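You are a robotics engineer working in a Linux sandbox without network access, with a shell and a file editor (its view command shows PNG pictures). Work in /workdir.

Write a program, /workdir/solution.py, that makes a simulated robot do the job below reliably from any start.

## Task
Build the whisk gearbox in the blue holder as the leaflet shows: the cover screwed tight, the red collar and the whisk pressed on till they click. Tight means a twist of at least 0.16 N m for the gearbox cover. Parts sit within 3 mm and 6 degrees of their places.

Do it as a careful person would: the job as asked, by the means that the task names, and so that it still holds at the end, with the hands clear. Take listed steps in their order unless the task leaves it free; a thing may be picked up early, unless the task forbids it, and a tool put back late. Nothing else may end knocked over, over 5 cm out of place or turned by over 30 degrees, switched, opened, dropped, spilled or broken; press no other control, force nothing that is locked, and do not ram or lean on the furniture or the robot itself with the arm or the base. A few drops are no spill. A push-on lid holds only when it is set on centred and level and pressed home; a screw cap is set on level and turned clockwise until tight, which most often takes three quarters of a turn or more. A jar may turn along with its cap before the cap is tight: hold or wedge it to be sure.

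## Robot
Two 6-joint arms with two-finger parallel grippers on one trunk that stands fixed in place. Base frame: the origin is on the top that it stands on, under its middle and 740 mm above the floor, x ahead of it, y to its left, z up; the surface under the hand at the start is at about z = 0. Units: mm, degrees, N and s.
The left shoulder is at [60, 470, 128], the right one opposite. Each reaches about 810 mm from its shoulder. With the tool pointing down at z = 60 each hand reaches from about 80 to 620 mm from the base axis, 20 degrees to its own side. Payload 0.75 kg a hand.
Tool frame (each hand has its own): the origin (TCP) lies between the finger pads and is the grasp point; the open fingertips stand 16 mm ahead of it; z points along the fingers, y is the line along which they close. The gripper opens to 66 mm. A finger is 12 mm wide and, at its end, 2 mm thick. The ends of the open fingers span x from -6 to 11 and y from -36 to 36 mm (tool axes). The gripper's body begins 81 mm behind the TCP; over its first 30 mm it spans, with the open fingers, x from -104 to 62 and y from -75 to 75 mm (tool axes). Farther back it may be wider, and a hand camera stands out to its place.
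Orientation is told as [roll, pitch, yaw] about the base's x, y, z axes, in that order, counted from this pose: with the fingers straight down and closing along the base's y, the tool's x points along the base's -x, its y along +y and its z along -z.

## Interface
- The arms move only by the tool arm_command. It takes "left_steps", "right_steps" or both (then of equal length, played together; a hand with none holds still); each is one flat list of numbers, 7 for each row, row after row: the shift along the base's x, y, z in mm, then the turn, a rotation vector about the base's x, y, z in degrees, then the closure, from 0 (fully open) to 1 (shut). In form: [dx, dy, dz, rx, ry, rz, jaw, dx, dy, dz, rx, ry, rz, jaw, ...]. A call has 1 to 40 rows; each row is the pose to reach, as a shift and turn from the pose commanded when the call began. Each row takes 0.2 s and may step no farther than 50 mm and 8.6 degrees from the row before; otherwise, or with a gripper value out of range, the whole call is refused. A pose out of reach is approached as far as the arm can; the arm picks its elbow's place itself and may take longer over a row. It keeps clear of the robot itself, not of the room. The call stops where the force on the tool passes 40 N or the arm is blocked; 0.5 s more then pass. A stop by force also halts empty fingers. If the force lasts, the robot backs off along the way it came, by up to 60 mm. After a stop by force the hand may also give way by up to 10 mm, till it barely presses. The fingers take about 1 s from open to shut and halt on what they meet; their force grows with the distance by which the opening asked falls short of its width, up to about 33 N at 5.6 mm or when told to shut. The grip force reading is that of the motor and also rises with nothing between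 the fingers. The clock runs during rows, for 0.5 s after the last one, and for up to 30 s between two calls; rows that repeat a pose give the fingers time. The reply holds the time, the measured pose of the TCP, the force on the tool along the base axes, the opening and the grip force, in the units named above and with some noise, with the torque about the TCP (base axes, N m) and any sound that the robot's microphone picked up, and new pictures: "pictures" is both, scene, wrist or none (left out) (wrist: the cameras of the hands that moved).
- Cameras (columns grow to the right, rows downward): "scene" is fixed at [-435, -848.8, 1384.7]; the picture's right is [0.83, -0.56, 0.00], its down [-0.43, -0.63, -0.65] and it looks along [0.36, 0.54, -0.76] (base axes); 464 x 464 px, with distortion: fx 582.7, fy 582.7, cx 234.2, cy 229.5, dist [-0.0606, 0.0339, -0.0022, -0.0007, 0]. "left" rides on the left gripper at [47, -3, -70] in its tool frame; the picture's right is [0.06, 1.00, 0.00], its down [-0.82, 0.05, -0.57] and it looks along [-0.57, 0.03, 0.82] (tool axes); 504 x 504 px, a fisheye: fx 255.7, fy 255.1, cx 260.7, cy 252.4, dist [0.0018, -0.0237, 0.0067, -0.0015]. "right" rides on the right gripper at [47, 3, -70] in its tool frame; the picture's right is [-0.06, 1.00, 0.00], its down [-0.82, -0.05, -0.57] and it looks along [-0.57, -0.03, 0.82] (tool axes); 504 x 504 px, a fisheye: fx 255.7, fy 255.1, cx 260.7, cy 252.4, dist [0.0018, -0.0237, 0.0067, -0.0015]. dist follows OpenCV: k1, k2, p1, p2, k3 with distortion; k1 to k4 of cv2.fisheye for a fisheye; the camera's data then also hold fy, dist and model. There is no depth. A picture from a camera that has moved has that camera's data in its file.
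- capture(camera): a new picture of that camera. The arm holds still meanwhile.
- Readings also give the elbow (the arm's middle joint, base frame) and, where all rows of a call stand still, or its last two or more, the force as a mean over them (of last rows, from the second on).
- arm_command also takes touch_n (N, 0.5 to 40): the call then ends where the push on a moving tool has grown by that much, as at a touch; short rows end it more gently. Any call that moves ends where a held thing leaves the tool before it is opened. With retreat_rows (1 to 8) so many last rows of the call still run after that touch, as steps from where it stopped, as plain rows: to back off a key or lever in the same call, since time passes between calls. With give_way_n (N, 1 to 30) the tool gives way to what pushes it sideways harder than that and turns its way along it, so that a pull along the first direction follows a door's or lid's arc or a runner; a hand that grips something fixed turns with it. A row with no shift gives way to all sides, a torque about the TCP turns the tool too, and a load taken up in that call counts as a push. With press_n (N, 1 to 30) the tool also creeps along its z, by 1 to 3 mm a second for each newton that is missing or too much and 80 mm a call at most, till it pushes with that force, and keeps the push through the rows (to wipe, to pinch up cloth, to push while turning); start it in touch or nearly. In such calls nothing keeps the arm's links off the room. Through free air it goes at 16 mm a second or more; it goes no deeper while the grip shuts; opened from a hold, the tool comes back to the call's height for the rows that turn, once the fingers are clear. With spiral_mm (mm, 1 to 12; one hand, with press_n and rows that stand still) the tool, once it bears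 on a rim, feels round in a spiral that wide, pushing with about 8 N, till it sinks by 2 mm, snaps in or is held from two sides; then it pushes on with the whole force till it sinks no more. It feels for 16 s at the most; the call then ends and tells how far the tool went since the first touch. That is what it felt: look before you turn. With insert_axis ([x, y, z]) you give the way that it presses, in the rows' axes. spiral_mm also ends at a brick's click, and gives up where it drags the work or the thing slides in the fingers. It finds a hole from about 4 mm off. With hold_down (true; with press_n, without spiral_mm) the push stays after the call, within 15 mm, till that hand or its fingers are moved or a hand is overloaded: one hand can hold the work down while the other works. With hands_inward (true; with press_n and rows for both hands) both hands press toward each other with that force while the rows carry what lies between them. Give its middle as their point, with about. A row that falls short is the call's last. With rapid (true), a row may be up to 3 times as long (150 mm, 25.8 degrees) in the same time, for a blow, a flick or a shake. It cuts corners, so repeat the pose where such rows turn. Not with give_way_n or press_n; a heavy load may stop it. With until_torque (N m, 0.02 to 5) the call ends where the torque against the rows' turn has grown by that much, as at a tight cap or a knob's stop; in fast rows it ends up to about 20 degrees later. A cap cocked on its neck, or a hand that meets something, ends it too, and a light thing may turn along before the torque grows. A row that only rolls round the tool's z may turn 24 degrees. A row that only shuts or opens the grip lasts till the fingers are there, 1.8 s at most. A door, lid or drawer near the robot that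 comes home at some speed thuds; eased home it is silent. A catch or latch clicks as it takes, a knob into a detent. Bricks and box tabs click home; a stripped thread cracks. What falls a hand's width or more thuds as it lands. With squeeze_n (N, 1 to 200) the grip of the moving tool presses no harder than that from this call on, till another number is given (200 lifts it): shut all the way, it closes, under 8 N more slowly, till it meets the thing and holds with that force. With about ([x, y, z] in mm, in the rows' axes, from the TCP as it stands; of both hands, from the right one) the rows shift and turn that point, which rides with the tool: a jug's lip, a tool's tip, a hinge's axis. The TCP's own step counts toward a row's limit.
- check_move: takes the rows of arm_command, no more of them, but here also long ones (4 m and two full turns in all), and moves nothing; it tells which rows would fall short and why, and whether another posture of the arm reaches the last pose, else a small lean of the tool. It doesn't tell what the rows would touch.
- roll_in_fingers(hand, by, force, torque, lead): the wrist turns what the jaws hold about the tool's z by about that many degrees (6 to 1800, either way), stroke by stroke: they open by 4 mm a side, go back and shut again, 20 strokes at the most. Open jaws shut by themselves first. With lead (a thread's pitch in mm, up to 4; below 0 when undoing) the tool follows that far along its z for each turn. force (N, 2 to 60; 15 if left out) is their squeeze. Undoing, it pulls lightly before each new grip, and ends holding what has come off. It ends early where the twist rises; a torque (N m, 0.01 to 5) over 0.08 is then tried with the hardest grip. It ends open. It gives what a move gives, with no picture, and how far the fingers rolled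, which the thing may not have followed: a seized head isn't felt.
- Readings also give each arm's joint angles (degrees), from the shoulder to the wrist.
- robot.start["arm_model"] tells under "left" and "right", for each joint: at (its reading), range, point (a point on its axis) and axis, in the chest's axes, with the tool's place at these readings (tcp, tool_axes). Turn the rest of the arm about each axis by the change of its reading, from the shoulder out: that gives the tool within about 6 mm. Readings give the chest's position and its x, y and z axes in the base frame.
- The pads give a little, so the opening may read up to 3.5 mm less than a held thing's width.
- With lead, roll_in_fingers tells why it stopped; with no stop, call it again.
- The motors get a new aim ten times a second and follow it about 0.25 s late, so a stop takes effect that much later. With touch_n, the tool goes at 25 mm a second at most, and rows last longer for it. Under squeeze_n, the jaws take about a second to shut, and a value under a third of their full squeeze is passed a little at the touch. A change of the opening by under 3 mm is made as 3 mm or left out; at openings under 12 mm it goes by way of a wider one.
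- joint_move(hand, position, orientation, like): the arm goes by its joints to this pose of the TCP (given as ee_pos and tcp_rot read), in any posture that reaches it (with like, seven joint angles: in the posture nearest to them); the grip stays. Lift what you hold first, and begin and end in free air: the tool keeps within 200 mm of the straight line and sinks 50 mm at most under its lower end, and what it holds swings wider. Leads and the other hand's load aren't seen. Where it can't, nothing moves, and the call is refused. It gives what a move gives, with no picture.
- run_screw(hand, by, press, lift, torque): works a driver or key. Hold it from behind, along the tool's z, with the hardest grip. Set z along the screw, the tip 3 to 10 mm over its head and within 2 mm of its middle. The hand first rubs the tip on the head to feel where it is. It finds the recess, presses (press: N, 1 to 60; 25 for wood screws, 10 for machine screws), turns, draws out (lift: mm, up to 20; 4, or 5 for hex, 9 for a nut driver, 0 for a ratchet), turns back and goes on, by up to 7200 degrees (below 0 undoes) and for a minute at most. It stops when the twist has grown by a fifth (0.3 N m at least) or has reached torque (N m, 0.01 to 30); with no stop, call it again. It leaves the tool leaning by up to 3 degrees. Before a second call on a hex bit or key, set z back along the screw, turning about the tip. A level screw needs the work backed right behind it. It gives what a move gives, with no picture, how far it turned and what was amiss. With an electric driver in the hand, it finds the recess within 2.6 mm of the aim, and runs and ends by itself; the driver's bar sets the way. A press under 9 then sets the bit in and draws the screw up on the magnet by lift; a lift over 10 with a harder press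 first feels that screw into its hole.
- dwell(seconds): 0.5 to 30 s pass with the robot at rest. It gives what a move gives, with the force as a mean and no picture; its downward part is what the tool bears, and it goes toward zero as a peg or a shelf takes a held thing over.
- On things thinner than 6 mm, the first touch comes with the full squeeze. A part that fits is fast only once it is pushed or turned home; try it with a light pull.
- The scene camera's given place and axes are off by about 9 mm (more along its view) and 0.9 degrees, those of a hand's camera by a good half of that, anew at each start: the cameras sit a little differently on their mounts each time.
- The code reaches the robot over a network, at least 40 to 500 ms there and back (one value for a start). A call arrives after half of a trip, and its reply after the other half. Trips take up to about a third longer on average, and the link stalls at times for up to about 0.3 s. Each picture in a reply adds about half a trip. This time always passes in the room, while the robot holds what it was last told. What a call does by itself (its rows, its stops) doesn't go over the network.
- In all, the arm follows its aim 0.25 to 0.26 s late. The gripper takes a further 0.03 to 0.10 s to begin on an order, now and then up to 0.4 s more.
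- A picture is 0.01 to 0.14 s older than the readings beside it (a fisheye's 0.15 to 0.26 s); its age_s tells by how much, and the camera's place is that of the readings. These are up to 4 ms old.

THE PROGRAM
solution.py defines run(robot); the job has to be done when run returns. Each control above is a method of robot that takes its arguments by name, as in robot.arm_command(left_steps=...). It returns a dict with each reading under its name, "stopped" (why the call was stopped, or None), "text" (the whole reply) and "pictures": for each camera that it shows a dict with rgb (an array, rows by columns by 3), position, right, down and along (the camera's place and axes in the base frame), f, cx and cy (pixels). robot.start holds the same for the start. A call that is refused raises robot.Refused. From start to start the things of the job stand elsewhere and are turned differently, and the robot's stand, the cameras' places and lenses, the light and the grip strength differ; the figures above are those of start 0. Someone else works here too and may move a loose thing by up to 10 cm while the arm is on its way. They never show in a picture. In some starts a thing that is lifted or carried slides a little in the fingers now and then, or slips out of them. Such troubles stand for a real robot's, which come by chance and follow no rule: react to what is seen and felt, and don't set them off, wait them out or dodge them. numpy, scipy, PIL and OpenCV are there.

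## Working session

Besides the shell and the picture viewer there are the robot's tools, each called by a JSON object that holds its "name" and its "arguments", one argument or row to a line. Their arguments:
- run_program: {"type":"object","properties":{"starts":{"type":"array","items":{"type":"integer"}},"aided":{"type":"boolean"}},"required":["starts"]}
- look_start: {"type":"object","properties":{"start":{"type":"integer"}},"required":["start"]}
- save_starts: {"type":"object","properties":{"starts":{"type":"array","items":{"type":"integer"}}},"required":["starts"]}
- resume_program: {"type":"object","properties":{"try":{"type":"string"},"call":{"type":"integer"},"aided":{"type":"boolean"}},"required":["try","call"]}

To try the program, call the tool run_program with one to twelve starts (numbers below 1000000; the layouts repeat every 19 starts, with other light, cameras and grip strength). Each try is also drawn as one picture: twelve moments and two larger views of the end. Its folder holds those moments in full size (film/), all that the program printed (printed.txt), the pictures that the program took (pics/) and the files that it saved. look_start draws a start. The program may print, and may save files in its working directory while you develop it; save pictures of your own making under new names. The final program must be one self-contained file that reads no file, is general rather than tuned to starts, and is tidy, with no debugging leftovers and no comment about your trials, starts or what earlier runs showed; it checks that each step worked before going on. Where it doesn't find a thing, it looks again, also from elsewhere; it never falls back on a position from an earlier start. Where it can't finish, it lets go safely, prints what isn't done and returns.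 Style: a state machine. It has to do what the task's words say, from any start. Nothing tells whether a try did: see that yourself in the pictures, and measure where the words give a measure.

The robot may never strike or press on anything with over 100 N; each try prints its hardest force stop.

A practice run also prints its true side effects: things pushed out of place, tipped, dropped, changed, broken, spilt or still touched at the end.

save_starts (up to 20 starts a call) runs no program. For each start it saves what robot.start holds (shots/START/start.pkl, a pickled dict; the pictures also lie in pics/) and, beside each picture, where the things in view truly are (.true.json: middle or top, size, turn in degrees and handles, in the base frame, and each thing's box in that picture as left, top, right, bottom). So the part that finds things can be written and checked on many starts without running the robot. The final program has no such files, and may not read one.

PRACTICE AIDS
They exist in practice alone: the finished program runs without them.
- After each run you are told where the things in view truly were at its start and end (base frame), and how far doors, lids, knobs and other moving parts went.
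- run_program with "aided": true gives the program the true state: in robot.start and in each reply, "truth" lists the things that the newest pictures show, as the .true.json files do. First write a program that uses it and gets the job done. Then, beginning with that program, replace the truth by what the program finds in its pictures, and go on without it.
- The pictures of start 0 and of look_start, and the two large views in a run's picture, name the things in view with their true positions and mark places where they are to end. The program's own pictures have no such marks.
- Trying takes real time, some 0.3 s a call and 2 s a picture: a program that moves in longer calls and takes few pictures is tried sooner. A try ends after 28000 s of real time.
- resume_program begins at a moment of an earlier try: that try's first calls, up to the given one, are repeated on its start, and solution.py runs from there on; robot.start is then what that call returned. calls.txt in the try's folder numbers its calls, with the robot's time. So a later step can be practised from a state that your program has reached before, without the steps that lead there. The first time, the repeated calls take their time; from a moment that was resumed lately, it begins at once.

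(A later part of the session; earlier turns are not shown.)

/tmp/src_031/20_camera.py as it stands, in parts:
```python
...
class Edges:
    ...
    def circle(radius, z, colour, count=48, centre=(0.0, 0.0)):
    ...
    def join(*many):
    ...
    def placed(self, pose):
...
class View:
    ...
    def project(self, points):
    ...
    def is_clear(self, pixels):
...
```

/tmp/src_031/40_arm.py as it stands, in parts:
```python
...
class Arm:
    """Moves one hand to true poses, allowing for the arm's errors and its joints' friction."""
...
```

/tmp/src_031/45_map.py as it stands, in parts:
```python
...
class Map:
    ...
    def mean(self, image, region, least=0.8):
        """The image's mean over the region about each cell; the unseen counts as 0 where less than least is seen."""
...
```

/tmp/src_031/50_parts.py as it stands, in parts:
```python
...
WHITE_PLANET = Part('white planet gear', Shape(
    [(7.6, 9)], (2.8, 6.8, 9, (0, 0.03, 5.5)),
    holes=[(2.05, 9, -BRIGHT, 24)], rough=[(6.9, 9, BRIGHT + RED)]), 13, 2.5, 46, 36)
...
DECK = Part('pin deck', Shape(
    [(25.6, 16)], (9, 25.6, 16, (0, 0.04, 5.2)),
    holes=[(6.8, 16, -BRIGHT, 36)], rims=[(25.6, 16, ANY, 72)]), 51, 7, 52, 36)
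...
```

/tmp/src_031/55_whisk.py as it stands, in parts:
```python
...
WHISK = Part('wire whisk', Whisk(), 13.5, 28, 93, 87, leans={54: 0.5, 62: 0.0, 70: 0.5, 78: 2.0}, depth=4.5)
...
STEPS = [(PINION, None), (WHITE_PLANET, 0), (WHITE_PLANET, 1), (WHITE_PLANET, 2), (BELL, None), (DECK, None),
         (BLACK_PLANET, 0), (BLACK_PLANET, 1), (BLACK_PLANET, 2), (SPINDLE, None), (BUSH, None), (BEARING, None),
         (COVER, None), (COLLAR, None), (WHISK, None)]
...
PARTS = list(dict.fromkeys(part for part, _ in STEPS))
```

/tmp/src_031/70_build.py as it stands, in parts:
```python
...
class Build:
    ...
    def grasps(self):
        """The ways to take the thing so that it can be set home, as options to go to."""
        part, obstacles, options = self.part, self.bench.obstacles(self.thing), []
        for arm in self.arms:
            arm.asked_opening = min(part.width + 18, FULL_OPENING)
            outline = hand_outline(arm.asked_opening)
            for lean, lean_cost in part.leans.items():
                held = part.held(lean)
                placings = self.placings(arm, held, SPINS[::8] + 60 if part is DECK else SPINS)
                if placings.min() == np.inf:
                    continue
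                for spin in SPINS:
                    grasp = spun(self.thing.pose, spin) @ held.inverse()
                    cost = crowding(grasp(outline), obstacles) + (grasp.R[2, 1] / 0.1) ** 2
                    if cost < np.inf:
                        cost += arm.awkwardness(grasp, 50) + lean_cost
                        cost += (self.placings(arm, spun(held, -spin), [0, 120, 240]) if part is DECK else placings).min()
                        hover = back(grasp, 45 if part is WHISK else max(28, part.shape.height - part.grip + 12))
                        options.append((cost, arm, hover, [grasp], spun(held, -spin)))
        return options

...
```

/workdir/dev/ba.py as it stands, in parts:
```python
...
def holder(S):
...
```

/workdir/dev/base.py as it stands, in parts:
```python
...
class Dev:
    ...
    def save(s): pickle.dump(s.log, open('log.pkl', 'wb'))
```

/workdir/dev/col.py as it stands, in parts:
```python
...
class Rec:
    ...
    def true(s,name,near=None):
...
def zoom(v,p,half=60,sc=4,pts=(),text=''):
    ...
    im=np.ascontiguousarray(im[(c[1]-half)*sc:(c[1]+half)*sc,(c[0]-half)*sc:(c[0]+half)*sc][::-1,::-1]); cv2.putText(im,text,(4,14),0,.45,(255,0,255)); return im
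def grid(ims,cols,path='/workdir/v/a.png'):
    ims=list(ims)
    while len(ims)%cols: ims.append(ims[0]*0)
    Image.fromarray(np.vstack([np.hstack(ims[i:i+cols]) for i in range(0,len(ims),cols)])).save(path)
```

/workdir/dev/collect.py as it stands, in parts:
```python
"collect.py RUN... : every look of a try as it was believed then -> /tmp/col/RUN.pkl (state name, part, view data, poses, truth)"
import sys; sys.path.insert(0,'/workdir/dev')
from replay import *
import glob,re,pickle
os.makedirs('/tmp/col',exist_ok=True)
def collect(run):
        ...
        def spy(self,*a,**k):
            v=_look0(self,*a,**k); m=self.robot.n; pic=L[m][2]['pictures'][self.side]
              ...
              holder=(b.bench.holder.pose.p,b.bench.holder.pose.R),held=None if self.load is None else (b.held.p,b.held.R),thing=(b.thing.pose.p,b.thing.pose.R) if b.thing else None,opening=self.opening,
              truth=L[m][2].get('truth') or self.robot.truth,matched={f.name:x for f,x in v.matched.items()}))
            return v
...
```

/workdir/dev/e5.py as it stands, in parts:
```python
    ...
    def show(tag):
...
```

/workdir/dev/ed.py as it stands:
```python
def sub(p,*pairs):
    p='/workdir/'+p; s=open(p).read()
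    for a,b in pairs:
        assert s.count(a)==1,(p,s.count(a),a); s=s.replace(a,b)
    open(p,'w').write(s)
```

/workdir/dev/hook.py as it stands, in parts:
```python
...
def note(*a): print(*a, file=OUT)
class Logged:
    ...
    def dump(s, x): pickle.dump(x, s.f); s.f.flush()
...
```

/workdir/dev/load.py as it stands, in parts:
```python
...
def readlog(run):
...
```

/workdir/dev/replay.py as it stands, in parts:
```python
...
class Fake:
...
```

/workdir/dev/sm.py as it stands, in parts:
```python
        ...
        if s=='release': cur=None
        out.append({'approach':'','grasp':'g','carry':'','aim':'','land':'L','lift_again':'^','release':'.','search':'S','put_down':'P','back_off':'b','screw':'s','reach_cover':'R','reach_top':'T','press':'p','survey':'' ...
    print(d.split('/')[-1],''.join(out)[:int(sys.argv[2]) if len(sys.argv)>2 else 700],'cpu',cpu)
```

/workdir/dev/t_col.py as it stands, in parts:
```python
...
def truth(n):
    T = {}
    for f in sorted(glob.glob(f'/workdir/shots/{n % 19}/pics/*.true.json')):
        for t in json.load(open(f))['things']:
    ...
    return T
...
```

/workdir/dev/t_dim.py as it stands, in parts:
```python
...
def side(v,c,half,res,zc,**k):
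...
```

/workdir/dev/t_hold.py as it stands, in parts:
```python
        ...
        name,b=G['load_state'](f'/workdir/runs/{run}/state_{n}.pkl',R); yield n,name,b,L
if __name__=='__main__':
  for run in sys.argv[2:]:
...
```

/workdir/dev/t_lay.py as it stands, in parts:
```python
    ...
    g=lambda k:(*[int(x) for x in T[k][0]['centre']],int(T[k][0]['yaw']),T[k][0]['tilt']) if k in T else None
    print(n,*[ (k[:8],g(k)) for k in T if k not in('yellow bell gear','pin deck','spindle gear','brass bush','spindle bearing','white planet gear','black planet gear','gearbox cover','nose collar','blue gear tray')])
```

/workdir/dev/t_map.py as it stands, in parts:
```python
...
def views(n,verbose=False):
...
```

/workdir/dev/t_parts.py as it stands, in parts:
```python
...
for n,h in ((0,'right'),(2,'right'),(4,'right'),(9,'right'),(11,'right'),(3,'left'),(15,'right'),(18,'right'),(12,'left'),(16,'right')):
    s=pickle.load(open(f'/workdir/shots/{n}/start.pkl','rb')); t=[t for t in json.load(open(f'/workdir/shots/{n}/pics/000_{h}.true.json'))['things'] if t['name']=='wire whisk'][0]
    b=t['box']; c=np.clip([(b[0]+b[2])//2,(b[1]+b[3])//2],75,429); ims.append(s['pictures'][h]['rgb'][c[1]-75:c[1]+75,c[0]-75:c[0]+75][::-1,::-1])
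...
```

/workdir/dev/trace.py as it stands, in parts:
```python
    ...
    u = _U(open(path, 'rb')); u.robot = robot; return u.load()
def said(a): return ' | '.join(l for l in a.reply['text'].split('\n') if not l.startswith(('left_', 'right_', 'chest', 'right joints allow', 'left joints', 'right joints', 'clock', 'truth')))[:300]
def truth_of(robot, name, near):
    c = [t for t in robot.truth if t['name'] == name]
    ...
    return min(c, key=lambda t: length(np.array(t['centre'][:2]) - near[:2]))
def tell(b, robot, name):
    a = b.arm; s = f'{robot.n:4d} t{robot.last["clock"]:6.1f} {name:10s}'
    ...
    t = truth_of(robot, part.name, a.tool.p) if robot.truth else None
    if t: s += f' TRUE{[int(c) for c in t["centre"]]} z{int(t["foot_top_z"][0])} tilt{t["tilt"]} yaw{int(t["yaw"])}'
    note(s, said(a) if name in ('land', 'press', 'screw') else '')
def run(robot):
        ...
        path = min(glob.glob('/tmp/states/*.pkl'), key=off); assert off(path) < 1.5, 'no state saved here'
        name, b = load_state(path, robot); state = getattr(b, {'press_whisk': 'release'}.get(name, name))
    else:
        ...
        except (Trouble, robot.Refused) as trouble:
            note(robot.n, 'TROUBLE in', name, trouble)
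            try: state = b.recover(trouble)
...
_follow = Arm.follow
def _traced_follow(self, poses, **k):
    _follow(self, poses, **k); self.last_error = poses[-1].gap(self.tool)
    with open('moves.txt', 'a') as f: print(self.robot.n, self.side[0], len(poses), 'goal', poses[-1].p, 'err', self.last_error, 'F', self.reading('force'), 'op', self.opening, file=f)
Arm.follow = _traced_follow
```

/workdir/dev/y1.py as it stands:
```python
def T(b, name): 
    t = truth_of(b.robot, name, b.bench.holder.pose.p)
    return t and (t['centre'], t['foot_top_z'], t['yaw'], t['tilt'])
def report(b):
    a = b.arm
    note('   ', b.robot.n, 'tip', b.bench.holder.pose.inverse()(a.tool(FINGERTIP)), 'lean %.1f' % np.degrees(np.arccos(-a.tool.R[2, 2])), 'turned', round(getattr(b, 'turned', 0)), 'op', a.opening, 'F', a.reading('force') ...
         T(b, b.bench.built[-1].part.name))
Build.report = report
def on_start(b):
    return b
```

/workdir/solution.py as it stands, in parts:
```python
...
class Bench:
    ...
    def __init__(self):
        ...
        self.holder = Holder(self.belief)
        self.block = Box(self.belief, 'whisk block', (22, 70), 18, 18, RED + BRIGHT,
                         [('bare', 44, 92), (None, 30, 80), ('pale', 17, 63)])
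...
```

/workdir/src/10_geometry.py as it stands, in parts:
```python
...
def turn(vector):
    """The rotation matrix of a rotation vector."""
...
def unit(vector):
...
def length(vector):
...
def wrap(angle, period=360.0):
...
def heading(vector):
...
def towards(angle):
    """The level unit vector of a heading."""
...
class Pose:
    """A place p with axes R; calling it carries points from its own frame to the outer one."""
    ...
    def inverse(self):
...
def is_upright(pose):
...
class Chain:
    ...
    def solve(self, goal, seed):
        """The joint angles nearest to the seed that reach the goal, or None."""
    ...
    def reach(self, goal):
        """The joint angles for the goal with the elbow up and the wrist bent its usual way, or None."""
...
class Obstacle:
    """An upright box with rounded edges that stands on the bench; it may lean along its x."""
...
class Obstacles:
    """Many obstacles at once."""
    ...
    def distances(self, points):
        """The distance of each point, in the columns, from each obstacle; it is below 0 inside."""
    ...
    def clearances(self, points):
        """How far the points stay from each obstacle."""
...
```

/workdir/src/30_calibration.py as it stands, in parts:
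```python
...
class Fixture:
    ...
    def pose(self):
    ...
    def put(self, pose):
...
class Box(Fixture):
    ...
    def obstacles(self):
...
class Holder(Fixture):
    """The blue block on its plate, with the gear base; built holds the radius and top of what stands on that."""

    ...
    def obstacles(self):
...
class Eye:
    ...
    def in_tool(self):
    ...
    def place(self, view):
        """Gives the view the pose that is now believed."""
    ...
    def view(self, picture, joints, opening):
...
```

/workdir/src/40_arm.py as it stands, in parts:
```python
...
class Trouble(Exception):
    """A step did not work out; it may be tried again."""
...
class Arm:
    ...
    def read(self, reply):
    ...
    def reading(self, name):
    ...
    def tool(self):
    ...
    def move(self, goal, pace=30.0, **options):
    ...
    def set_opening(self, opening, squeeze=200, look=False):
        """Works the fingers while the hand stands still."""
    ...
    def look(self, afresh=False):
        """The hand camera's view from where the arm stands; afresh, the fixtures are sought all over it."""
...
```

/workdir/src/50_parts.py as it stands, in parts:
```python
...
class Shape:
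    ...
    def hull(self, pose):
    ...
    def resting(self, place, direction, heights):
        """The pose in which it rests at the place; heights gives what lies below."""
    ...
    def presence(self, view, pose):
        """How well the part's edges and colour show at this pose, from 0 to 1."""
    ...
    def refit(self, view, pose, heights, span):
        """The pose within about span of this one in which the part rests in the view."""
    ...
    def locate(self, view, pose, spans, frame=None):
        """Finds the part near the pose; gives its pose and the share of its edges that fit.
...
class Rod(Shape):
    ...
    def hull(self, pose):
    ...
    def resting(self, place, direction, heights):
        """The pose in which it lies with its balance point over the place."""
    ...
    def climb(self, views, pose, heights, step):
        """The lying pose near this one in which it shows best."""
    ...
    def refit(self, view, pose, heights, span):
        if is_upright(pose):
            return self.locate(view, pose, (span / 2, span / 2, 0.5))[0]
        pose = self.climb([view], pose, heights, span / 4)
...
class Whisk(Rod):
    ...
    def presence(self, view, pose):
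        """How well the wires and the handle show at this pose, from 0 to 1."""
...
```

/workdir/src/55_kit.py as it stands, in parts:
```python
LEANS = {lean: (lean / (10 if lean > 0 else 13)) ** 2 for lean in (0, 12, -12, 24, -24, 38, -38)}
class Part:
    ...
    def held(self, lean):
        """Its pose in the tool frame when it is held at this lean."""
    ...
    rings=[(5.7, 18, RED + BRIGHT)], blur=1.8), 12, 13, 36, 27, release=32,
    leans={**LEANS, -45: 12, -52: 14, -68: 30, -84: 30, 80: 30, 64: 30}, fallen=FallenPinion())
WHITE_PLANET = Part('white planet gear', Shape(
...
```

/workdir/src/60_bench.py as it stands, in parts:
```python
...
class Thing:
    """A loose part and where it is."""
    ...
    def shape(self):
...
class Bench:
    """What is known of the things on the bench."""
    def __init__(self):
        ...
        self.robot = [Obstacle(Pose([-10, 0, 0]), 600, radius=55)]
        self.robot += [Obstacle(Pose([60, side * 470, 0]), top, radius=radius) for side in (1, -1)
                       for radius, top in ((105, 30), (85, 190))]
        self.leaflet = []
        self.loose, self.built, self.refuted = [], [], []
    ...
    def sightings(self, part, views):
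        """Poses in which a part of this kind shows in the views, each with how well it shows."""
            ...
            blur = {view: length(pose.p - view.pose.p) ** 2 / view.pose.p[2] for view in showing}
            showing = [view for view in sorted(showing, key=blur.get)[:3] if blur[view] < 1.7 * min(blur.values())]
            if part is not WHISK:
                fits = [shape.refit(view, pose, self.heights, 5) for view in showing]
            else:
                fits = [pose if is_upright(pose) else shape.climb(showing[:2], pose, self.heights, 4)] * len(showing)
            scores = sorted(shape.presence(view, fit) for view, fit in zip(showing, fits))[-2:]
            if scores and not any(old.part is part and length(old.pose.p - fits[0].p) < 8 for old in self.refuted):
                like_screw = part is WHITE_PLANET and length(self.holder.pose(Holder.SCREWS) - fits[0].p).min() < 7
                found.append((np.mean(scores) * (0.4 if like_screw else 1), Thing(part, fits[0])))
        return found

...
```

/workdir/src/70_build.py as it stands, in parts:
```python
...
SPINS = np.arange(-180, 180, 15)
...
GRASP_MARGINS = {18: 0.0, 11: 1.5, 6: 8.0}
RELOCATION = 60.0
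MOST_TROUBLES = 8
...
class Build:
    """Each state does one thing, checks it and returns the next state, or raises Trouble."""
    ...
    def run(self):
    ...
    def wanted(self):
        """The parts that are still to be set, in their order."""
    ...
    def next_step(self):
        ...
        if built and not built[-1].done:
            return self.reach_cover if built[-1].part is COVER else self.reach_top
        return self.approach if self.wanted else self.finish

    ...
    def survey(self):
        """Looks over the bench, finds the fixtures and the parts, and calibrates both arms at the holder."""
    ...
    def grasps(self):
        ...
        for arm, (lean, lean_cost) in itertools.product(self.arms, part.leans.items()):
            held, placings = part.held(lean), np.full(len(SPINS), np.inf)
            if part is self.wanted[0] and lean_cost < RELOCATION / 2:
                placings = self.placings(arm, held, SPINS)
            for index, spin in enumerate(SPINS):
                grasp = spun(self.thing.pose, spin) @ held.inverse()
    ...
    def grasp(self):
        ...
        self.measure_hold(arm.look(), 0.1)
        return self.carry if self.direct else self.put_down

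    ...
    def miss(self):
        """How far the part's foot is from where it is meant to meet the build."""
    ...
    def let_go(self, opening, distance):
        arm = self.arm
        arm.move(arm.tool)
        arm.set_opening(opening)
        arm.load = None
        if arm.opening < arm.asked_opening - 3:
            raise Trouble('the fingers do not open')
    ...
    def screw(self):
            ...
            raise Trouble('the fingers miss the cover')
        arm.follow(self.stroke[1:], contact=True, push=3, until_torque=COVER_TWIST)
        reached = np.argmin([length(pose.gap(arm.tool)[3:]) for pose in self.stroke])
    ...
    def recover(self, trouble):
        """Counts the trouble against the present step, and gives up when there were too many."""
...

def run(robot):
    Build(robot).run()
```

```bash
cd /workdir; python - <<'E'
import sys; sys.path.insert(0,'/workdir/dev')
from ed import sub
sub('src/70_build.py',('''        arm = self.arm
        arm.move(arm.tool)
        arm.set_opening(opening)
        arm.load = None
''','''        arm, self.arm.load = self.arm, None
        arm.move(arm.tool)
        arm.set_opening(opening)
'''))
s=open('dev/trace.py').read()
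i=s.index('def tell('); j=s.index('def run(robot)')
s=s[:i]+'''SEEN = []
def tell(b, robot, name):
    a = b.arm; s = f'{robot.n:4d} t{robot.last["clock"]:6.1f} {name:10s}'; seen = ' '.join(SEEN); SEEN.clear()
    if name in ('next_step', 'complete'): return
    if b.thing is None or name in ('search', 'survey', 'finish'):
        return note(s, [(t.part.name[:7], t.pose.p.round().astype(int).tolist()) for t in b.bench.loose] if name in ('search', 'survey') else '')
    part = b.bench.built[-1].part if name in ('screw', 'press', 'reach_top', 'reach_cover') else b.part
    s += f' {part.name[:12]:12s} {a.side[0]} op{a.opening:5.1f} F{a.reading("force")}'
    if name in ('approach', 'close_in', 'grasp', 'put_down', 'carry', 'reach_top', 'reach_cover'): s += f' lean{np.degrees(np.arccos(-a.tool.R[2, 2])):.0f}'
    if name in ('approach', 'close_in', 'put_down'): s += f' at{b.thing.pose.p}' + ('' if is_upright(b.thing.pose) else f' lying{heading(b.thing.pose.R[:, 2]):.0f}')
    if name == 'grasp': s += f' held{b.held.p}' + ('' if b.direct else ' INDIRECT')
    if name in ('carry', 'aim', 'land', 'push_in', 'lift_again'):
        s += f' miss{b.miss()} held{b.held.p} tilt{np.degrees(np.arccos(min(1, (a.tool @ b.held).R[2, 2]))):.1f}'
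    if name == 'screw': s += f' turned{b.turned}'
    t = truth_of(robot, part.name, a.tool.p) if robot.truth else None
    if t: s += f' TRUE{[int(c) for c in t["centre"]]} z{int(t["foot_top_z"][0])} tilt{t["tilt"]} yaw{int(t["yaw"])}'
    note(s, seen, said(a) if name in ('land', 'press', 'screw', 'push_in') else '')
def _spy_on(cls, name, show):
    plain = getattr(cls, name)
    def spied(self, *a, **k):
        o = plain(self, *a, **k); SEEN.append(show(o, self, *a)); return o
    setattr(cls, name, spied)
_spy_on(Bench, 'confirm', lambda o, s, t, v, *a: f'presence{t.shape.presence(v, t.pose):.2f}')
_spy_on(Bench, 'sight_built', lambda o, s, t, v: f'{t.part.name[:4]}{s.holder.pose.R.T @ (o[0].p - t.pose.p)}fit{o[1]:.2f}')
_spy_on(Bench, 'showing', lambda o, *a: f'showing{o:.2f}')
'''+s[j:]
s=s.replace("state = getattr(b, {'press_whisk': 'release'}.get(name, name))","state = getattr(b, name)")
s=s.replace("note(robot.n, 'TROUBLE in', name, trouble)","note(robot.n, 'TROUBLE in', name, trouble, *SEEN); SEEN.clear()")
s=s.replace("""def said(a): return ' | '.join(l for l in a.reply['text'].split('\\n') if not l.startswith(('left_',""","""def said(a): return ' | '.join(l for l in a.reply['text'].split('\\n') if not l.startswith(('stops so', 'left_',""")
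s=s.replace("""'F', self.reading('force'), 'op', self.opening, file=f)""","""'F', self.reading('force'), 'op', self.opening, 'q', self.joints, {k: v for k, v in k.items() if k in ('push', 'contact')} or '', said(self)[:80], file=f)""")
s=s.replace("def _traced_follow(self, poses, **k):\n    _follow(self, poses, **k);","def _traced_follow(self, poses, *a, **k):\n    _follow(self, poses, *a, **k);")
open('dev/trace.py','w').write(s)
open('dev/y1.py','w').write('def on_start(b):\n    return b\n')
sub('dev/sm.py',("{'approach':'',","{'approach':'','close_in':'','push_in':'i',"))
sub('dev/collect.py',("matched={f.name:x for f,x in v.matched.items()}","matched={([b.bench.holder]+b.bench.boxes).index(f):x for f,x in v.matched.items()}"))
E
cat > dev/dry.py <<'E'
"dry.py LAYOUT... : plans the whole job on true positions with a perfect arm and no vision"
import sys; sys.path.insert(0,'/workdir/dev')
from load import *
import time,types,traceback
np.set_printoptions(precision=0)
def truth(n):
    T = {}
    for f in sorted(glob.glob(f'/workdir/shots/{n % 19}/pics/*.true.json')):
        for t in json.load(open(f))['things']:
            if all(length(np.array(t['centre']) - u['centre']) > 5 for u in T.get(t['name'], [])): T.setdefault(t['name'], []).append(t)
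    return T
class R:
    class Refused(Exception): pass
    def check_move(s,**k): return {'text':''}
def follow(self,poses,*a,**k):
    q=self.true_joints
    for p in poses:
        q=self.chain.solve(p,q)
        if q is None: raise Trouble('unreachable')
        self.least=min(getattr(self,'least',99),q[4])
    self.joints=q; self.reply['stopped']='torque' if 'until_torque' in k and B.turned>1000 else None
    if self.reply['stopped']: self.joints=self.chain.solve(B.stroke[0],B.arm.chain.reach(B.stroke[0]))
    if k.get('push',0)>11: self.bench.clicked=True
    if self.asked_opening>0: self.opening=self.asked_opening
    self.aims=self.joints
def stand(self,*a,**k): self.opening=self.asked_opening or (B.part.width if B.wanted and not (B.bench.built and not B.bench.built[-1].done) else 57)
Arm.follow=follow; Arm.stand=stand
Arm.look=lambda self,**k: types.SimpleNamespace(pose=self.tool@self.eye.in_tool(),without=lambda *a:None,tool=self.tool)
Bench.confirm=lambda *a: True; Bench.shift_of=lambda *a: 0; Bench.showing=lambda *a: 1
def measure_hold(self,view,slack):
    axis = unit(self.held.R[:, 2] * [1, 0, 1]); axes=np.array([np.cross(Y, axis), Y, axis]).T
    if self.part is not DECK: self.held=Pose(self.held.p,axes)
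Build.measure_hold=measure_hold
_best=Build.go_to_best
def best(self,options):
    o=_best(self,options); self.cost=o.cost; self.op=o.opening; return o
Build.go_to_best=best
def setup(n):
    global B
    r=R(); r.start=pickle.load(open(f'/workdir/shots/{n}/start.pkl','rb')); B=b=Build(r); T=truth(n); be=b.bench
    g=lambda k,d=90: Pose([*T[k][0]['centre'][:2],0],turn(wrap(T[k][0]['yaw']+d,180)*Z))
    hn=[k for k in T if 'holder' in k or k=='gear base'][0]
    be.holder.put(g(hn))
    for box,k in zip(be.boxes,('whisk block','blue gear tray','white gear tray')):
        k=[x for x in T if x.startswith(k[:8]) and ('tray' in x or 'block' in x)]
        if k: box.put(g(k[0]))
    if 'leaflet' in T:
        p=g('leaflet'); be.leaflet=[Obstacle(p+20*p.R[:,0],270,(105,225),lean=.6)]
    for part in PARTS:
        for t in T.get(part.name,[]):
            if part is WHISK and t['tilt']>20:
                d=WH.get(n,t['yaw']); pose=WHISK.shape.resting(np.array([*t['centre'][:2],0.])-4.5*towards(d),d,be.heights)
            else: pose=Pose([*t['centre'][:2],t['foot_top_z'][0]],turn(t['yaw']*Z))
            be.loose.append(Thing(part,pose))
    return b,T
WH={}
def dry(n,prep=None,only=None):
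    b,T=setup(n); t0=time.time(); out=[]; be=b.bench; be.surveyed=True
    if prep: prep(b)
    state=b.approach
    while state:
        name=state.__name__
        if name=='search': out.append(f'SEARCH {b.wanted[0].name}'); break
        try: state=state()
        except Trouble as t: out.append(f'[{name}: {t}]'); state=b.recover(t) if b.troubles<2 else None; continue
        lean=np.degrees(np.arccos(-b.arm.tool.R[2,2]))
        if name=='approach' and b.thing: out.append(f' {b.part.name[:2]}{b.part.name.split()[1][:2]}:{b.arm.side[0]}{b.cost:.0f}'+(f'/{lean:.0f}°' if lean>5 else '')+(f'/m{b.op-b.part.width:.0f}' if b.op-b.part.width<18 else ''))
        if name in('put_down','reach_cover','reach_top') or (name=='carry' and b.part is WHISK): out.append(f' {name}:{b.arm.side[0]}{b.cost:.0f}/{lean:.0f}°')
        if only and len(be.built)>=only: break
    print(n,''.join(out),'| j4',[round(getattr(a,'least',99)) for a in b.arms],f'{time.time()-t0:.0f}s',flush=True)
if __name__=='__main__':
    for n in map(int,sys.argv[1:]):
        try: dry(n)
        except Exception: print(n,traceback.format_exc())
E
python - <<'E'
import sys; sys.path.insert(0,'/workdir/dev')
from dry import *
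T=truth(0); print({k:(v[0]['centre'],v[0]['yaw']) for k,v in T.items()}); print(T['wire whisk'])
E
python dev/dry.py 0 1
```

```text
{'brass pinion': ([438.0, 190.0, 9.0], 21.0), 'yellow bell gear': ([124.0, -207.0, 17.0], -64.0), 'pin deck': ([168.0, -297.0, 17.0], -64.0), 'spindle gear': ([210.0, -165.0, 24.0], -64.0), 'brass bush': ([348.0, 318.0, 9.0], -83.0), 'spindle bearing': ([356.0, 253.0, 8.0], -83.0), 'white planet gear': ([225.0, 304.0, 9.0], -83.0), 'black planet gear': ([287.0, 311.0, 9.0], -83.0), 'gearbox cover': ([254.0, -255.0, 38.0], -64.0), 'nose collar': ([363.0, 189.0, 9.0], -83.0), 'wire whisk': ([388.0, -29.0, 23.0], -51.0), 'blue gear tray': ([294.0, 246.0, 8.0], -83.0)}
[{'name': 'wire whisk', 'centre': [388.0, -29.0, 23.0], 'size': [43.0, 43.0, 139.0], 'yaw': -51.0, 'tilt': 94, 'foot_top_z': [-8.0, 55.0], 'box': [53, 114, 132, 220]}]
0 Traceback (most recent call last):
  File "/workdir/dev/dry.py", line 73, in <module>
    try: dry(n)
         ~~~^^^
  File "/workdir/dev/dry.py", line 58, in dry
    b,T=setup(n); t0=time.time(); out=[]; be=b.bench; be.surveyed=True
        ~~~~~^^^
  File "/workdir/dev/dry.py", line 42, in setup
    hn=[k for k in T if 'holder' in k or k=='gear base'][0]
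       ~~~~~~~~~~~~~~~~~~~~~~~~~~~~~~~~~~~~~~~~~~~~~~~~~^^^
IndexError: list index out of range

The gearbox is built.
1  brpi:r33/45° whpl:l20/24° whpl:l30/12° whpl:l28/12° yebe:r7 pide:r6 blpl:l21/12° blpl:l30 blpl:l32/12° spge:r12 brbu:l24/12° spbe:l8/12° geco:r4 reach_cover:r7/0° noco:l10/12° reach_top:r1/0° wiwh:r16/11° carry:r5/70° reach_top:r0/0° | j4 [33, 42] 29s/workdir/dev/dry.py:66: RuntimeWarning: invalid value encountered in arccos
  lean=np.degrees(np.arccos(-b.arm.tool.R[2,2]))
```

```bash
cd /workdir; python - <<'E'
s=open('dev/dry.py').read()
s=s.replace("from load import *","from replay import *\nimport re")
i=s.index('def setup(n)'); j=s.index('def dry(')
s=s[:i]+'''def setup(run):
    global B
    n=min(int(re.findall(r'state_(\\d+)',f)[0]) for f in glob.glob(f'/workdir/runs/{run}/state_*.pkl'))
    r=R(); r.start=pickle.load(open(f'/workdir/runs/{run}/log.pkl','rb'))[2]; name,old=G['load_state'](f'/workdir/runs/{run}/state_{n}.pkl',r)
    B=b=Build(r); be=b.bench
    for f,g in zip([be.holder]+be.boxes,[old.bench.holder]+old.bench.boxes):
        if g.known: f.put(g.pose)
    be.leaflet=[o if hasattr(o,'axes') else Obstacle(o.frame.inverse(),o.top,o.half,o.radius,o.lean) for o in old.bench.leaflet]
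    be.loose=old.bench.loose
    return b,None
'''+s[j:]
s=s.replace("for n in map(int,sys.argv[1:]):","for n in sys.argv[1:]:").replace("np.arccos(-b.arm.tool.R[2,2])","np.arccos(min(1,-b.arm.tool.R[2,2]))")
open('dev/dry.py','w').write(s)
E
(python dev/dry.py 031_start1 031_start2 031_start3 & python dev/dry.py 031_start4 031_start11 031_start17; wait) 2>&1 | grep -v "is built"
```

```text
Trouble: the brass pinion had to be set down and taken anew
Trouble: the white planet gear had to be set down and taken anew
Trouble: the white planet gear had to be set down and taken anew
Trouble: the white planet gear had to be set down and taken anew
Trouble: the white planet gear had to be set down and taken anew
031_start4  wiwh:r70/16° put_down:r6/3° brpi:r128/12°/m11[put_down: the brass pinion had to be set down and taken anew] brpi:r44/38° whpl:l18/12° whpl:l62[put_down: the white planet gear had to be set down and taken anew] whpl:l62[put_down: the white planet gear had to be set down and taken anew] whpl:r50/24°/m11 whpl:l69[put_down: the white planet gear had to be set down and taken anew] whpl:l70[put_down: the white planet gear had to be set down and taken anew] whpl:l69[put_down: the white planet gear had to be set down and taken anew] | j4 [45, 29] 21s
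031_start1  brpi:r35/45° whpl:l20/24° whpl:l30/12° whpl:l28/12° yebe:r8 pide:r7 blpl:l22/12° blpl:l30 blpl:l33/12° spge:r10 brbu:l24/12° spbe:l8/12° geco:r4 reach_cover:r7/0° noco:l11/12° reach_top:r1/0° wiwh:r16 carry:r5/78° reach_top:r0/0° | j4 [33, 47] 31s
Trouble: no hand can take the wire whisk
031_start11  brpi:l37/45° whpl:l17/12° whpl:l20/12° whpl:l19/12° yebe:r7 pide:r6 blpl:l21/12° blpl:l23/12° blpl:l23/12° spge:r9 brbu:l23/12° spbe:l7 geco:r4 reach_cover:l7/0° noco:l9 reach_top:l0/0°[approach: no hand can take the wire whisk] wiwh:l0/m4SEARCH wire whisk | j4 [33, 48] 28s
031_start2  brpi:r45/38° whpl:l18/12° whpl:l20/12° whpl:l19/12° yebe:r7 pide:r6 blpl:l22/12° blpl:l24/12° blpl:l23/12° spge:r10 brbu:l24/12° spbe:l7 geco:r4 reach_cover:l7/0° noco:l9 reach_top:l0/0° wiwh:l343/19°/m6 carry:l4/62° reach_top:l1/12° | j4 [33, 47] 33s
Trouble: no hand can take the wire whisk
031_start17  brpi:l34/45° whpl:l17/12° whpl:l35/12° whpl:l46/12° yebe:l13/12° pide:r17/24° blpl:l21/12° blpl:l39/12° blpl:l33/12° spge:l13/12° brbu:l24/12° spbe:l7/12° geco:r10/24° reach_cover:l10/12° noco:l10/12° reach_top:l1/12°[approach: no hand can take the wire whisk] wiwh:l1/12°/m4SEARCH wire whisk | j4 [32, 51] 36s
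031_start3  brpi:r43/38° whpl:l18 whpl:l20/12° whpl:l20/12° yebe:r7 pide:r6 blpl:l23 blpl:l24/12° blpl:l24/12° spge:r10 brbu:l24/12° spbe:l7 geco:r4 reach_cover:l7/0° noco:l10 reach_top:l0/0° wiwh:l20/19° carry:l4/62° reach_top:l1/12° | j4 [32, 29] 37s
```

```bash
cd /workdir; python - <<'E'
import sys; sys.path.insert(0,'/workdir/dev')
from ed import sub
sub('src/70_build.py',("RELOCATION = 60.0","RELOCATION = 400.0"),
('''            held, placings = part.held(lean), np.full(len(SPINS), np.inf)
            if part is self.wanted[0] and lean_cost < RELOCATION / 2:
                placings = self.placings(arm, held, SPINS)
''','''            held = part.held(lean)
            placings = self.placings(arm, held, SPINS) if part is self.wanted[0] else np.full(len(SPINS), np.inf)
'''))
sub('src/55_kit.py',("leans={**LEANS, -45: 12, -52: 14, -68: 30, -84: 30, 80: 30, 64: 30}","leans={**LEANS, -45: 30, -52: 32, -68: 40, -84: 40}"))
E
grep -h "approach   brass pinion" runs/031*/out.txt | cut -c1-140 | head -8
cat > dev/t_plan.py <<'E'
from dry import *
from PIL import Image
ims=[]
for run in sys.argv[1:]:
    b,_=setup(run); be=b.bench
    g=np.stack(np.meshgrid(np.arange(560,-60,-1.5),np.arange(400,-400,-1.5),[1.],indexing='ij'),-1)[:,:,0]
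    ob=be.obstacles(); d=np.array([ob.distances(r).min(0) for r in g]); im=np.where(d[...,None]<0,(60,60,60),(230,230,230)).astype(np.uint8)
    w=[t for t in be.loose if t.part is WHISK][0]; print(run,w.pose.p,w.pose.R[:,2]*100,be.block.pose.p,heading(be.block.pose.R[:,0]))
    px=lambda p:(int((400-p[1])/1.5),int((560-p[0])/1.5))
    cv2.circle(im,px(w.pose(28*Z)),3,(255,0,0),-1); cv2.putText(im,run,(5,15),0,.5,(255,0,0)); ims.append(im)
Image.fromarray(np.hstack(ims)).save('/workdir/v/a.png')
E
cd dev; python t_plan.py 031_start2 031_start11 031_start17
```

```text
  22 t  84.9 approach   brass pinion r op 30.1 F[ 1.  -0.2  3.7] at[ 417.6 -208.9    0. ] lean37 presence0.49 TRUE[413, -211, 9] z0 tilt0 ya
  23 t  92.1 approach   brass pinion r op 30.1 F[0.5 0.1 3. ] at[103.  -10.7   0. ] lean37 presence0.03 TRUE[84, -61, 6] z-2 tilt90 yaw-24 
  27 t 112.2 approach   brass pinion r op 30.1 F[ 0.9 -0.2  3.4] at[ 79.5 -67.6   0. ] lean38 presence0.60 TRUE[84, -61, 6] z-2 tilt90 yaw-2
  34 t 124.2 approach   brass pinion r op  9.9 F[ 1.8  6.8 -4.8] at[ 79.  -67.7  -0. ] lean38  TRUE[84, -61, 6] z-2 tilt90 yaw-24 
  38 t 143.6 approach   brass pinion r op 29.8 F[-0.6  0.6  3.7] at[ 79.3 -68.8  -0. ] lean38 presence0.76 TRUE[84, -61, 6] z-2 tilt90 yaw-2
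  45 t 155.9 approach   brass pinion r op  9.9 F[ 2.1  6.1 -4. ] at[ 78.9 -67.4  -0. ] lean38  TRUE[82, -60, 6] z-1 tilt90 yaw-24 
  49 t 175.5 approach   brass pinion r op 29.8 F[ 0.1 -0.1  3.2] at[ 77.6 -68.3  -0. ] lean38 presence0.75 TRUE[82, -60, 6] z-1 tilt90 yaw-2
  56 t 187.6 approach   brass pinion r op  9.9 F[ 2.5  7.6 -4.5] at[ 78.  -66.6  -0. ] lean38  TRUE[83, -60, 6] z-1 tilt90 yaw-24 
031_start2 [354. -28.   5.] [ 2. 99. 15.] [394.   2.   0.] -5.580529832487395
031_start11 [-120.  421.    5.] [ 96. -24.  15.] [330.   6.   0.] -6.036864699906907
031_start17 [ -91. -431.    5.] [87. 46. 15.] [262. 124.   0.] 0.24308695716120965
```

View /workdir/v/a.png

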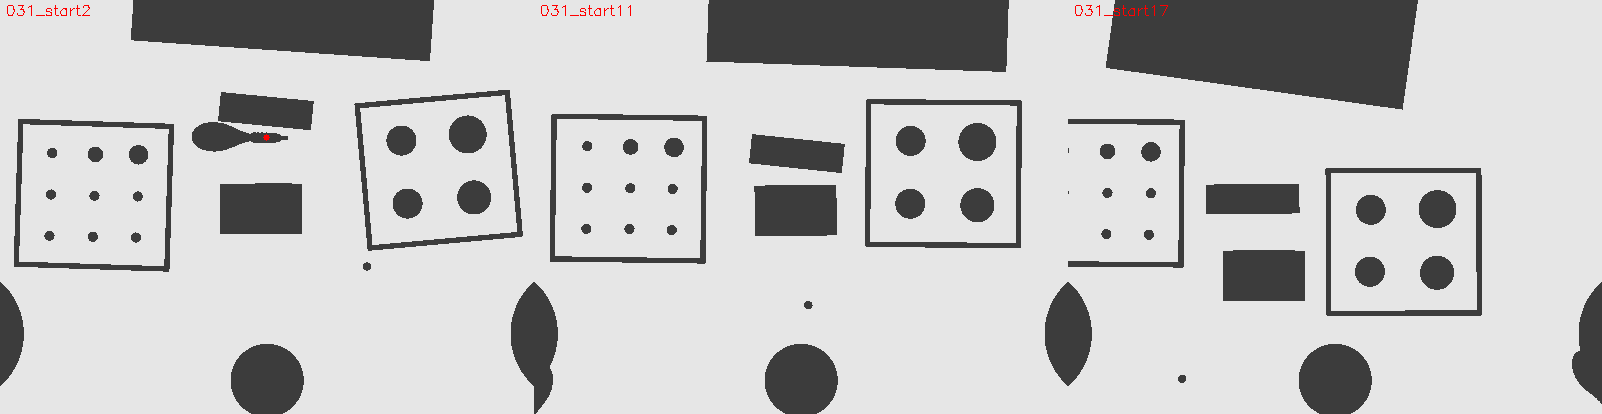

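```bash
cd /workdir; cat > dev/t_survey.py <<'E'
"t_survey.py RUN... : replays the survey's looks; keeps (bench, views) in /tmp/sv/RUN.pkl"
from replay import *
import re
os.makedirs('/tmp/sv',exist_ok=True)
def surveyed(run):
    path=f'/tmp/sv/{run}.pkl'
    if not os.path.exists(path):
        L=readlog(run); n=min(int(re.findall(r'state_(\d+)',f)[0]) for f in glob.glob(f'/workdir/runs/{run}/state_*.pkl'))
        b=Build(Fake(L)); views=[a.look(afresh=True) for a in b.arms]
        for name,k,o in L[1:n+1]:
            for a in b.arms:
                if name=='arm_command' and a.side+'_steps' in k:
                    a.read(o)
                    if a.picture: views.append(a.look(afresh=True))
        for v in views: v.eye.place(v)
        pickle.dump((b.bench,views),open(path,'wb'))
    return pickle.load(open(path,'rb'))
if __name__=='__main__':
  for run in sys.argv[1:]:
    be,V=surveyed(run); be.survey([p for p,_ in STEPS],V); be.loose=[t for t in be.loose if t.part is not WHISK]
    print(run,len(V),len(be.loose),[(round(float(s),2),t.pose([0,0,69.5]).round().tolist(),int(heading(t.pose.R[:,2]))) for s,t in sorted(be.sightings(WHISK,V),key=lambda p:-p[0])[:4]])
E
cd dev; (python t_survey.py 031_start1 031_start2 031_start3 & python t_survey.py 031_start4 031_start11 031_start17; wait)
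```

```text
031_start4 10 14 [(0.56, [280.0, -41.0, 24.0], 17), (0.54, [280.0, -41.0, 24.0], 17), (0.53, [279.0, -41.0, 24.0], 18), (0.34, [-85.0, 415.0, 15.0], -169)]
031_start11 10 14 [(0.36, [-54.0, 405.0, 15.0], -14), (0.36, [-58.0, 405.0, 15.0], -14), (0.36, [326.0, -36.0, 76.0], 0), (0.28, [-62.0, 413.0, 15.0], 176)]
031_start17 10 14 [(0.63, [-30.0, -399.0, 15.0], 28), (0.57, [312.0, 68.0, 19.0], -114), (0.57, [312.0, 68.0, 19.0], -115), (0.57, [312.0, 68.0, 19.0], -115)]
031_start1 10 14 [(0.54, [289.0, -159.0, 15.0], -178), (0.35, [303.0, -37.0, 30.0], 88), (0.33, [299.0, -39.0, 21.0], 94), (0.33, [234.0, -170.0, 23.0], 3)]
031_start2 10 14 [(0.57, [355.0, 40.0, 15.0], 88), (0.57, [356.0, 41.0, 15.0], 88), (0.47, [371.0, 15.0, 15.0], -93), (0.46, [368.0, 28.0, 15.0], -97)]
031_start3 10 14 [(0.58, [292.0, 115.0, 15.0], 114), (0.43, [342.0, 21.0, 15.0], 92), (0.41, [304.0, 90.0, 15.0], -63), (0.39, [309.0, 74.0, 15.0], -67)]
```

```bash
cd /workdir/dev; cat > /tmp/t2.py <<'E'
import sys; sys.path.insert(0,'/workdir/dev')
from t_survey import *
from PIL import Image
ims=[]
for run,k in (('031_start11',(0,2)),('031_start17',(0,1))):
    be,V=surveyed(run); be.survey([p for p,_ in STEPS],V); be.loose=[t for t in be.loose if t.part is not WHISK]
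    S=sorted(be.sightings(WHISK,V),key=lambda p:-p[0])
    for i in k:
        pose=S[i][1].pose; hull=WHISK.shape.hull(pose)
        showing = [view for view in V if view.is_clear(view.project(hull)).mean() > 0.7]
        blur = {view: length(pose.p - view.pose.p) ** 2 / view.pose.p[2] for view in showing}
        vs=sorted(showing,key=blur.get)[:2]
        print(run,i,[(round(blur[v]),round(WHISK.shape.presence(v,pose),2)) for v in sorted(showing,key=blur.get)])
        for v in (vs*2)[:2]: ims.append(zoom(v,pose([0,0,70]),100,2,WHISK.shape.wires.placed(pose).points[::3]))
Image.fromarray(np.vstack([np.hstack(ims[:4]),np.hstack(ims[4:])])).save('/workdir/v/a.png')
E
python /tmp/t2.py
```

```text
031_start11 0 [(712, np.float64(0.3)), (2242, np.float64(0.36))]
031_start11 2 [(299, np.float64(0.35)), (308, np.float64(0.36)), (346, np.float64(0.32)), (395, np.float64(0.45)), (510, np.float64(0.37)), (524, np.float64(0.4))]
031_start17 0 [(675, np.float64(0.09)), (2023, np.float64(0.63)), (2998, np.float64(0.45))]
031_start17 1 [(335, np.float64(0.56)), (352, np.float64(0.58)), (385, np.float64(0.57)), (541, np.float64(0.54)), (732, np.float64(0.4))]
```

View /workdir/v/a.png

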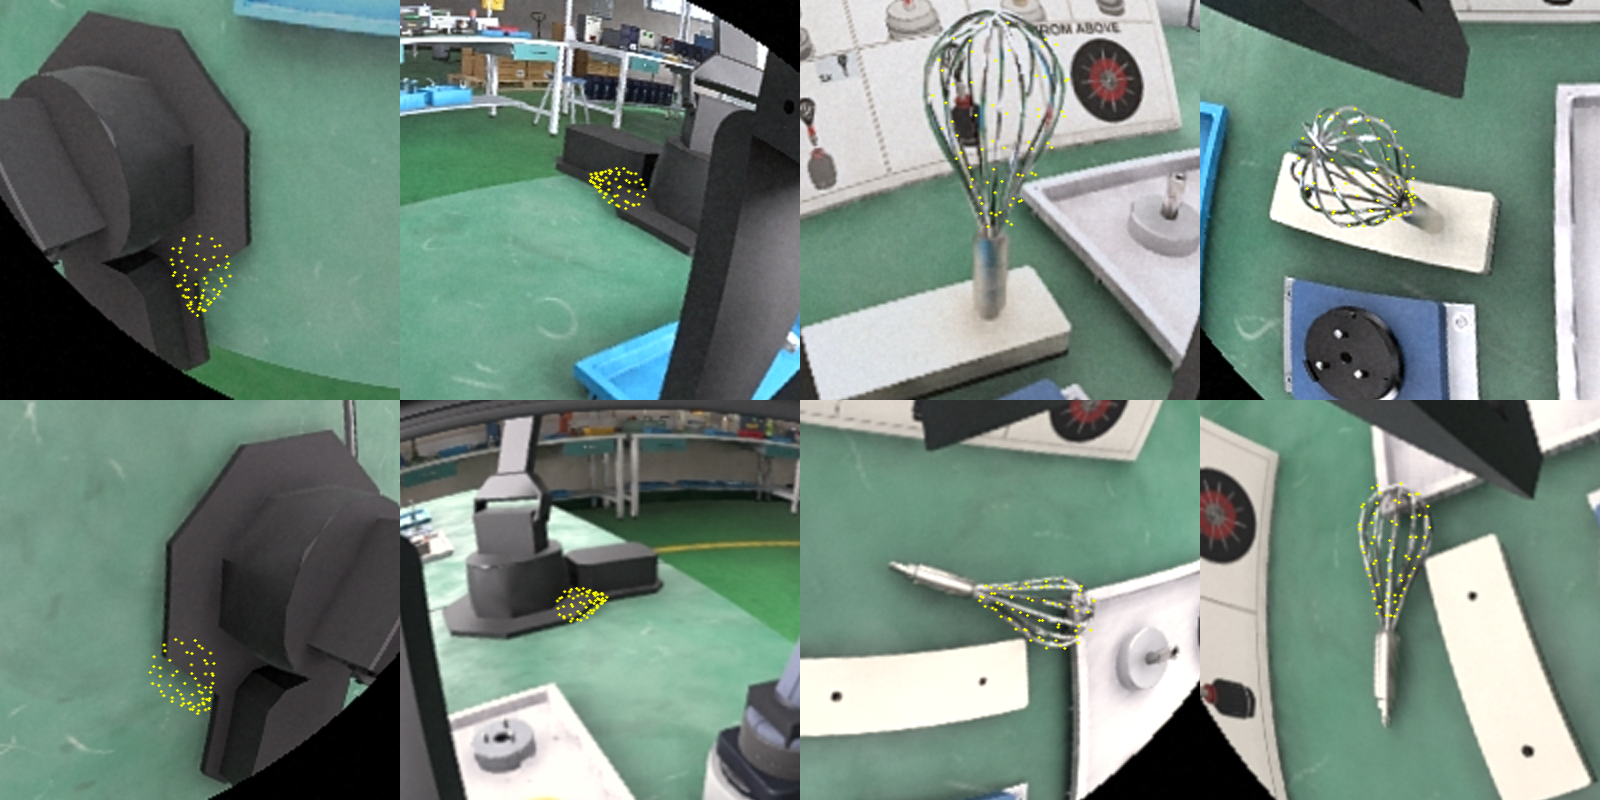

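```bash
cd /workdir; python - <<'E'
import sys; sys.path.insert(0,'/workdir/dev')
from ed import sub
sub('src/60_bench.py',
('''        self.robot += [Obstacle(Pose([60, side * 470, 0]), top, radius=radius) for side in (1, -1)
                       for radius, top in ((105, 30), (85, 190))]
''','''        self.robot += [Obstacle(Pose([x, side * 470, 0]), top, radius=radius) for side in (1, -1)
                       for x, radius, top in ((60, 105, 30), (60, 85, 190), (-80, 85, 60))]
'''),
('''            showing = [view for view in sorted(showing, key=blur.get)[:3] if blur[view] < 1.7 * min(blur.values())]
            if part is not WHISK:
                fits = [shape.refit(view, pose, self.heights, 5) for view in showing]
            else:
                fits = [pose if is_upright(pose) else shape.climb(showing[:2], pose, self.heights, 4)] * len(showing)
            scores = sorted(shape.presence(view, fit) for view, fit in zip(showing, fits))[-2:]
            if scores and not any(old.part is part and length(old.pose.p - fits[0].p) < 8 for old in self.refuted):
                like_screw = part is WHITE_PLANET and length(self.holder.pose(Holder.SCREWS) - fits[0].p).min() < 7
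                found.append((np.mean(scores) * (0.4 if like_screw else 1), Thing(part, fits[0])))
''','''            showing = [view for view in sorted(showing, key=blur.get)[:3] if blur[view] < min(1400, 1.7 * min(blur.values()))]
            if not showing:
                continue
            if is_upright(pose):
                fits = [shape.refit(view, pose, self.heights, 5) for view in showing]
            else:
                fits = [shape.climb(showing[:2], pose, self.heights, 4)] * len(showing)
            score = np.mean(sorted(shape.presence(view, fit) for view, fit in zip(showing, fits))[-2:])
            refuted = any(old.part is part and length(old.pose.p - fits[0].p) < 8 for old in self.refuted)
            if not refuted and Obstacles(self.robot).clearances(shape.hull(fits[0])).min() > -10:
                like_screw = part is WHITE_PLANET and length(self.holder.pose(Holder.SCREWS) - fits[0].p).min() < 7
                found.append((score * (0.4 if like_screw else 1), Thing(part, fits[0])))
'''))
sub('src/50_parts.py',("return self.locate(view, pose, (span / 2, span / 2, 0.5))[0]","return self.locate(view, pose, (min(span, 6), min(span, 6), 0.5))[0]"))
s=open('dev/dry.py').read()
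i=s.index('def setup(run)'); j=s.index('def dry(')
s=s[:i]+'''def setup(run):
    global B
    old,V=pickle.load(open(f'/tmp/sv/{run}.pkl','rb')); old.robot=Bench().robot; old.survey([p for p,_ in STEPS],V)
    r=R(); r.start=pickle.load(open(f'/workdir/runs/{run}/log.pkl','rb'))[2]; B=b=Build(r); be=b.bench
    for f,g in zip([be.holder]+be.boxes,[old.holder]+old.boxes):
        if g.known: f.put(g.pose)
    be.leaflet,be.loose=old.leaflet,old.loose
    return b,None
'''+s[j:]
open('dev/dry.py','w').write(s)
sub('dev/t_survey.py',("be,V=surveyed(run); be.survey","be,V=surveyed(run); be.robot=Bench().robot; be.survey"))
E
cd dev; (python t_survey.py 031_start1 031_start2 031_start3; python dry.py 031_start17 031_start2 ) > /tmp/o1 2>&1 & cd /workdir/dev; python t_survey.py 031_start4 031_start11 031_start17;  python dry.py 031_start4 031_start11; wait; cat /tmp/o1
```

```text
031_start4 10 14 [(0.56, [280.0, -41.0, 24.0], 17), (0.54, [279.0, -41.0, 24.0], 17), (0.54, [280.0, -41.0, 24.0], 17), (0.53, [279.0, -41.0, 24.0], 18)]
031_start11 10 14 [(0.43, [325.0, -33.0, 76.0], 0), (0.4, [293.0, 140.0, 20.0], -178), (0.36, [237.0, 139.0, 20.0], -4), (0.25, [308.0, 6.0, 30.0], -97)]
031_start17 10 14 [(0.57, [312.0, 68.0, 19.0], -114), (0.57, [312.0, 68.0, 19.0], -115), (0.57, [312.0, 68.0, 19.0], -115), (0.42, [299.0, 29.0, 23.0], 86)]
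Trouble: the brass pinion had to be set down and taken anew
Trouble: no arm can get there
Trouble: no arm can get there
031_start4  wiwh:r410/16° put_down:r6/3° brpi:r468/12°/m11[put_down: the brass pinion had to be set down and taken anew] brpi:r44/38° whpl:l18/12° whpl:l74/24° whpl:l67/24°[carry: no arm can get there] put_down:l9/24° whpl:l74/24°[carry: no arm can get there] put_down:l7/24° whpl:l74/24°[carry: no arm can get there] | j4 [31, 29] 21s
Trouble: the white planet gear had to be set down and taken anew
Trouble: the white planet gear had to be set down and taken anew
031_start11  brpi:l51/38° whpl:l27/12° whpl:l24/12° whpl:l402[put_down: the white planet gear had to be set down and taken anew] whpl:l409[put_down: the white planet gear had to be set down and taken anew] whpl:l410[put_down: the white planet gear had to be set down and taken anew] | j4 [16, 84] 15s
031_start1 10 14 [(0.54, [289.0, -159.0, 15.0], -178), (0.35, [303.0, -37.0, 30.0], 88), (0.33, [299.0, -39.0, 21.0], 94), (0.33, [234.0, -170.0, 23.0], 3)]
031_start2 10 14 [(0.57, [355.0, 40.0, 15.0], 88), (0.57, [356.0, 41.0, 15.0], 88), (0.47, [371.0, 15.0, 15.0], -93), (0.46, [368.0, 28.0, 15.0], -97)]
031_start3 10 14 [(0.58, [292.0, 115.0, 15.0], 114), (0.43, [342.0, 21.0, 15.0], 92), (0.41, [304.0, 90.0, 15.0], -63), (0.39, [309.0, 74.0, 15.0], -67)]
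The gearbox is built.
031_start17  brpi:l44/38° whpl:l18/12° whpl:l36/12° whpl:l47/12° yebe:l14/12° pide:r17/24° blpl:l22/12° blpl:l40/12° blpl:l33/12° spge:l14/12° brbu:l24/12° spbe:l8/12° geco:r10/24° reach_cover:l11/12° noco:l11/12° reach_top:l2/12° wiwh:l10/7° carry:l5/70° reach_top:l1/12° | j4 [32, 51] 40s
Trouble: no hand can take the wire whisk
031_start2  brpi:r45/38° whpl:l18/12° whpl:l20/12° whpl:l19/12° yebe:r7 pide:r6 blpl:l22/12° blpl:l24/12° blpl:l23/12° spge:r10 brbu:l24/12° spbe:l7 geco:r4 reach_cover:l7/0° noco:l9 reach_top:l0/0°[approach: no hand can take the wire whisk] wiwh:l0/m4SEARCH wire whisk | j4 [33, 47] 36s
```

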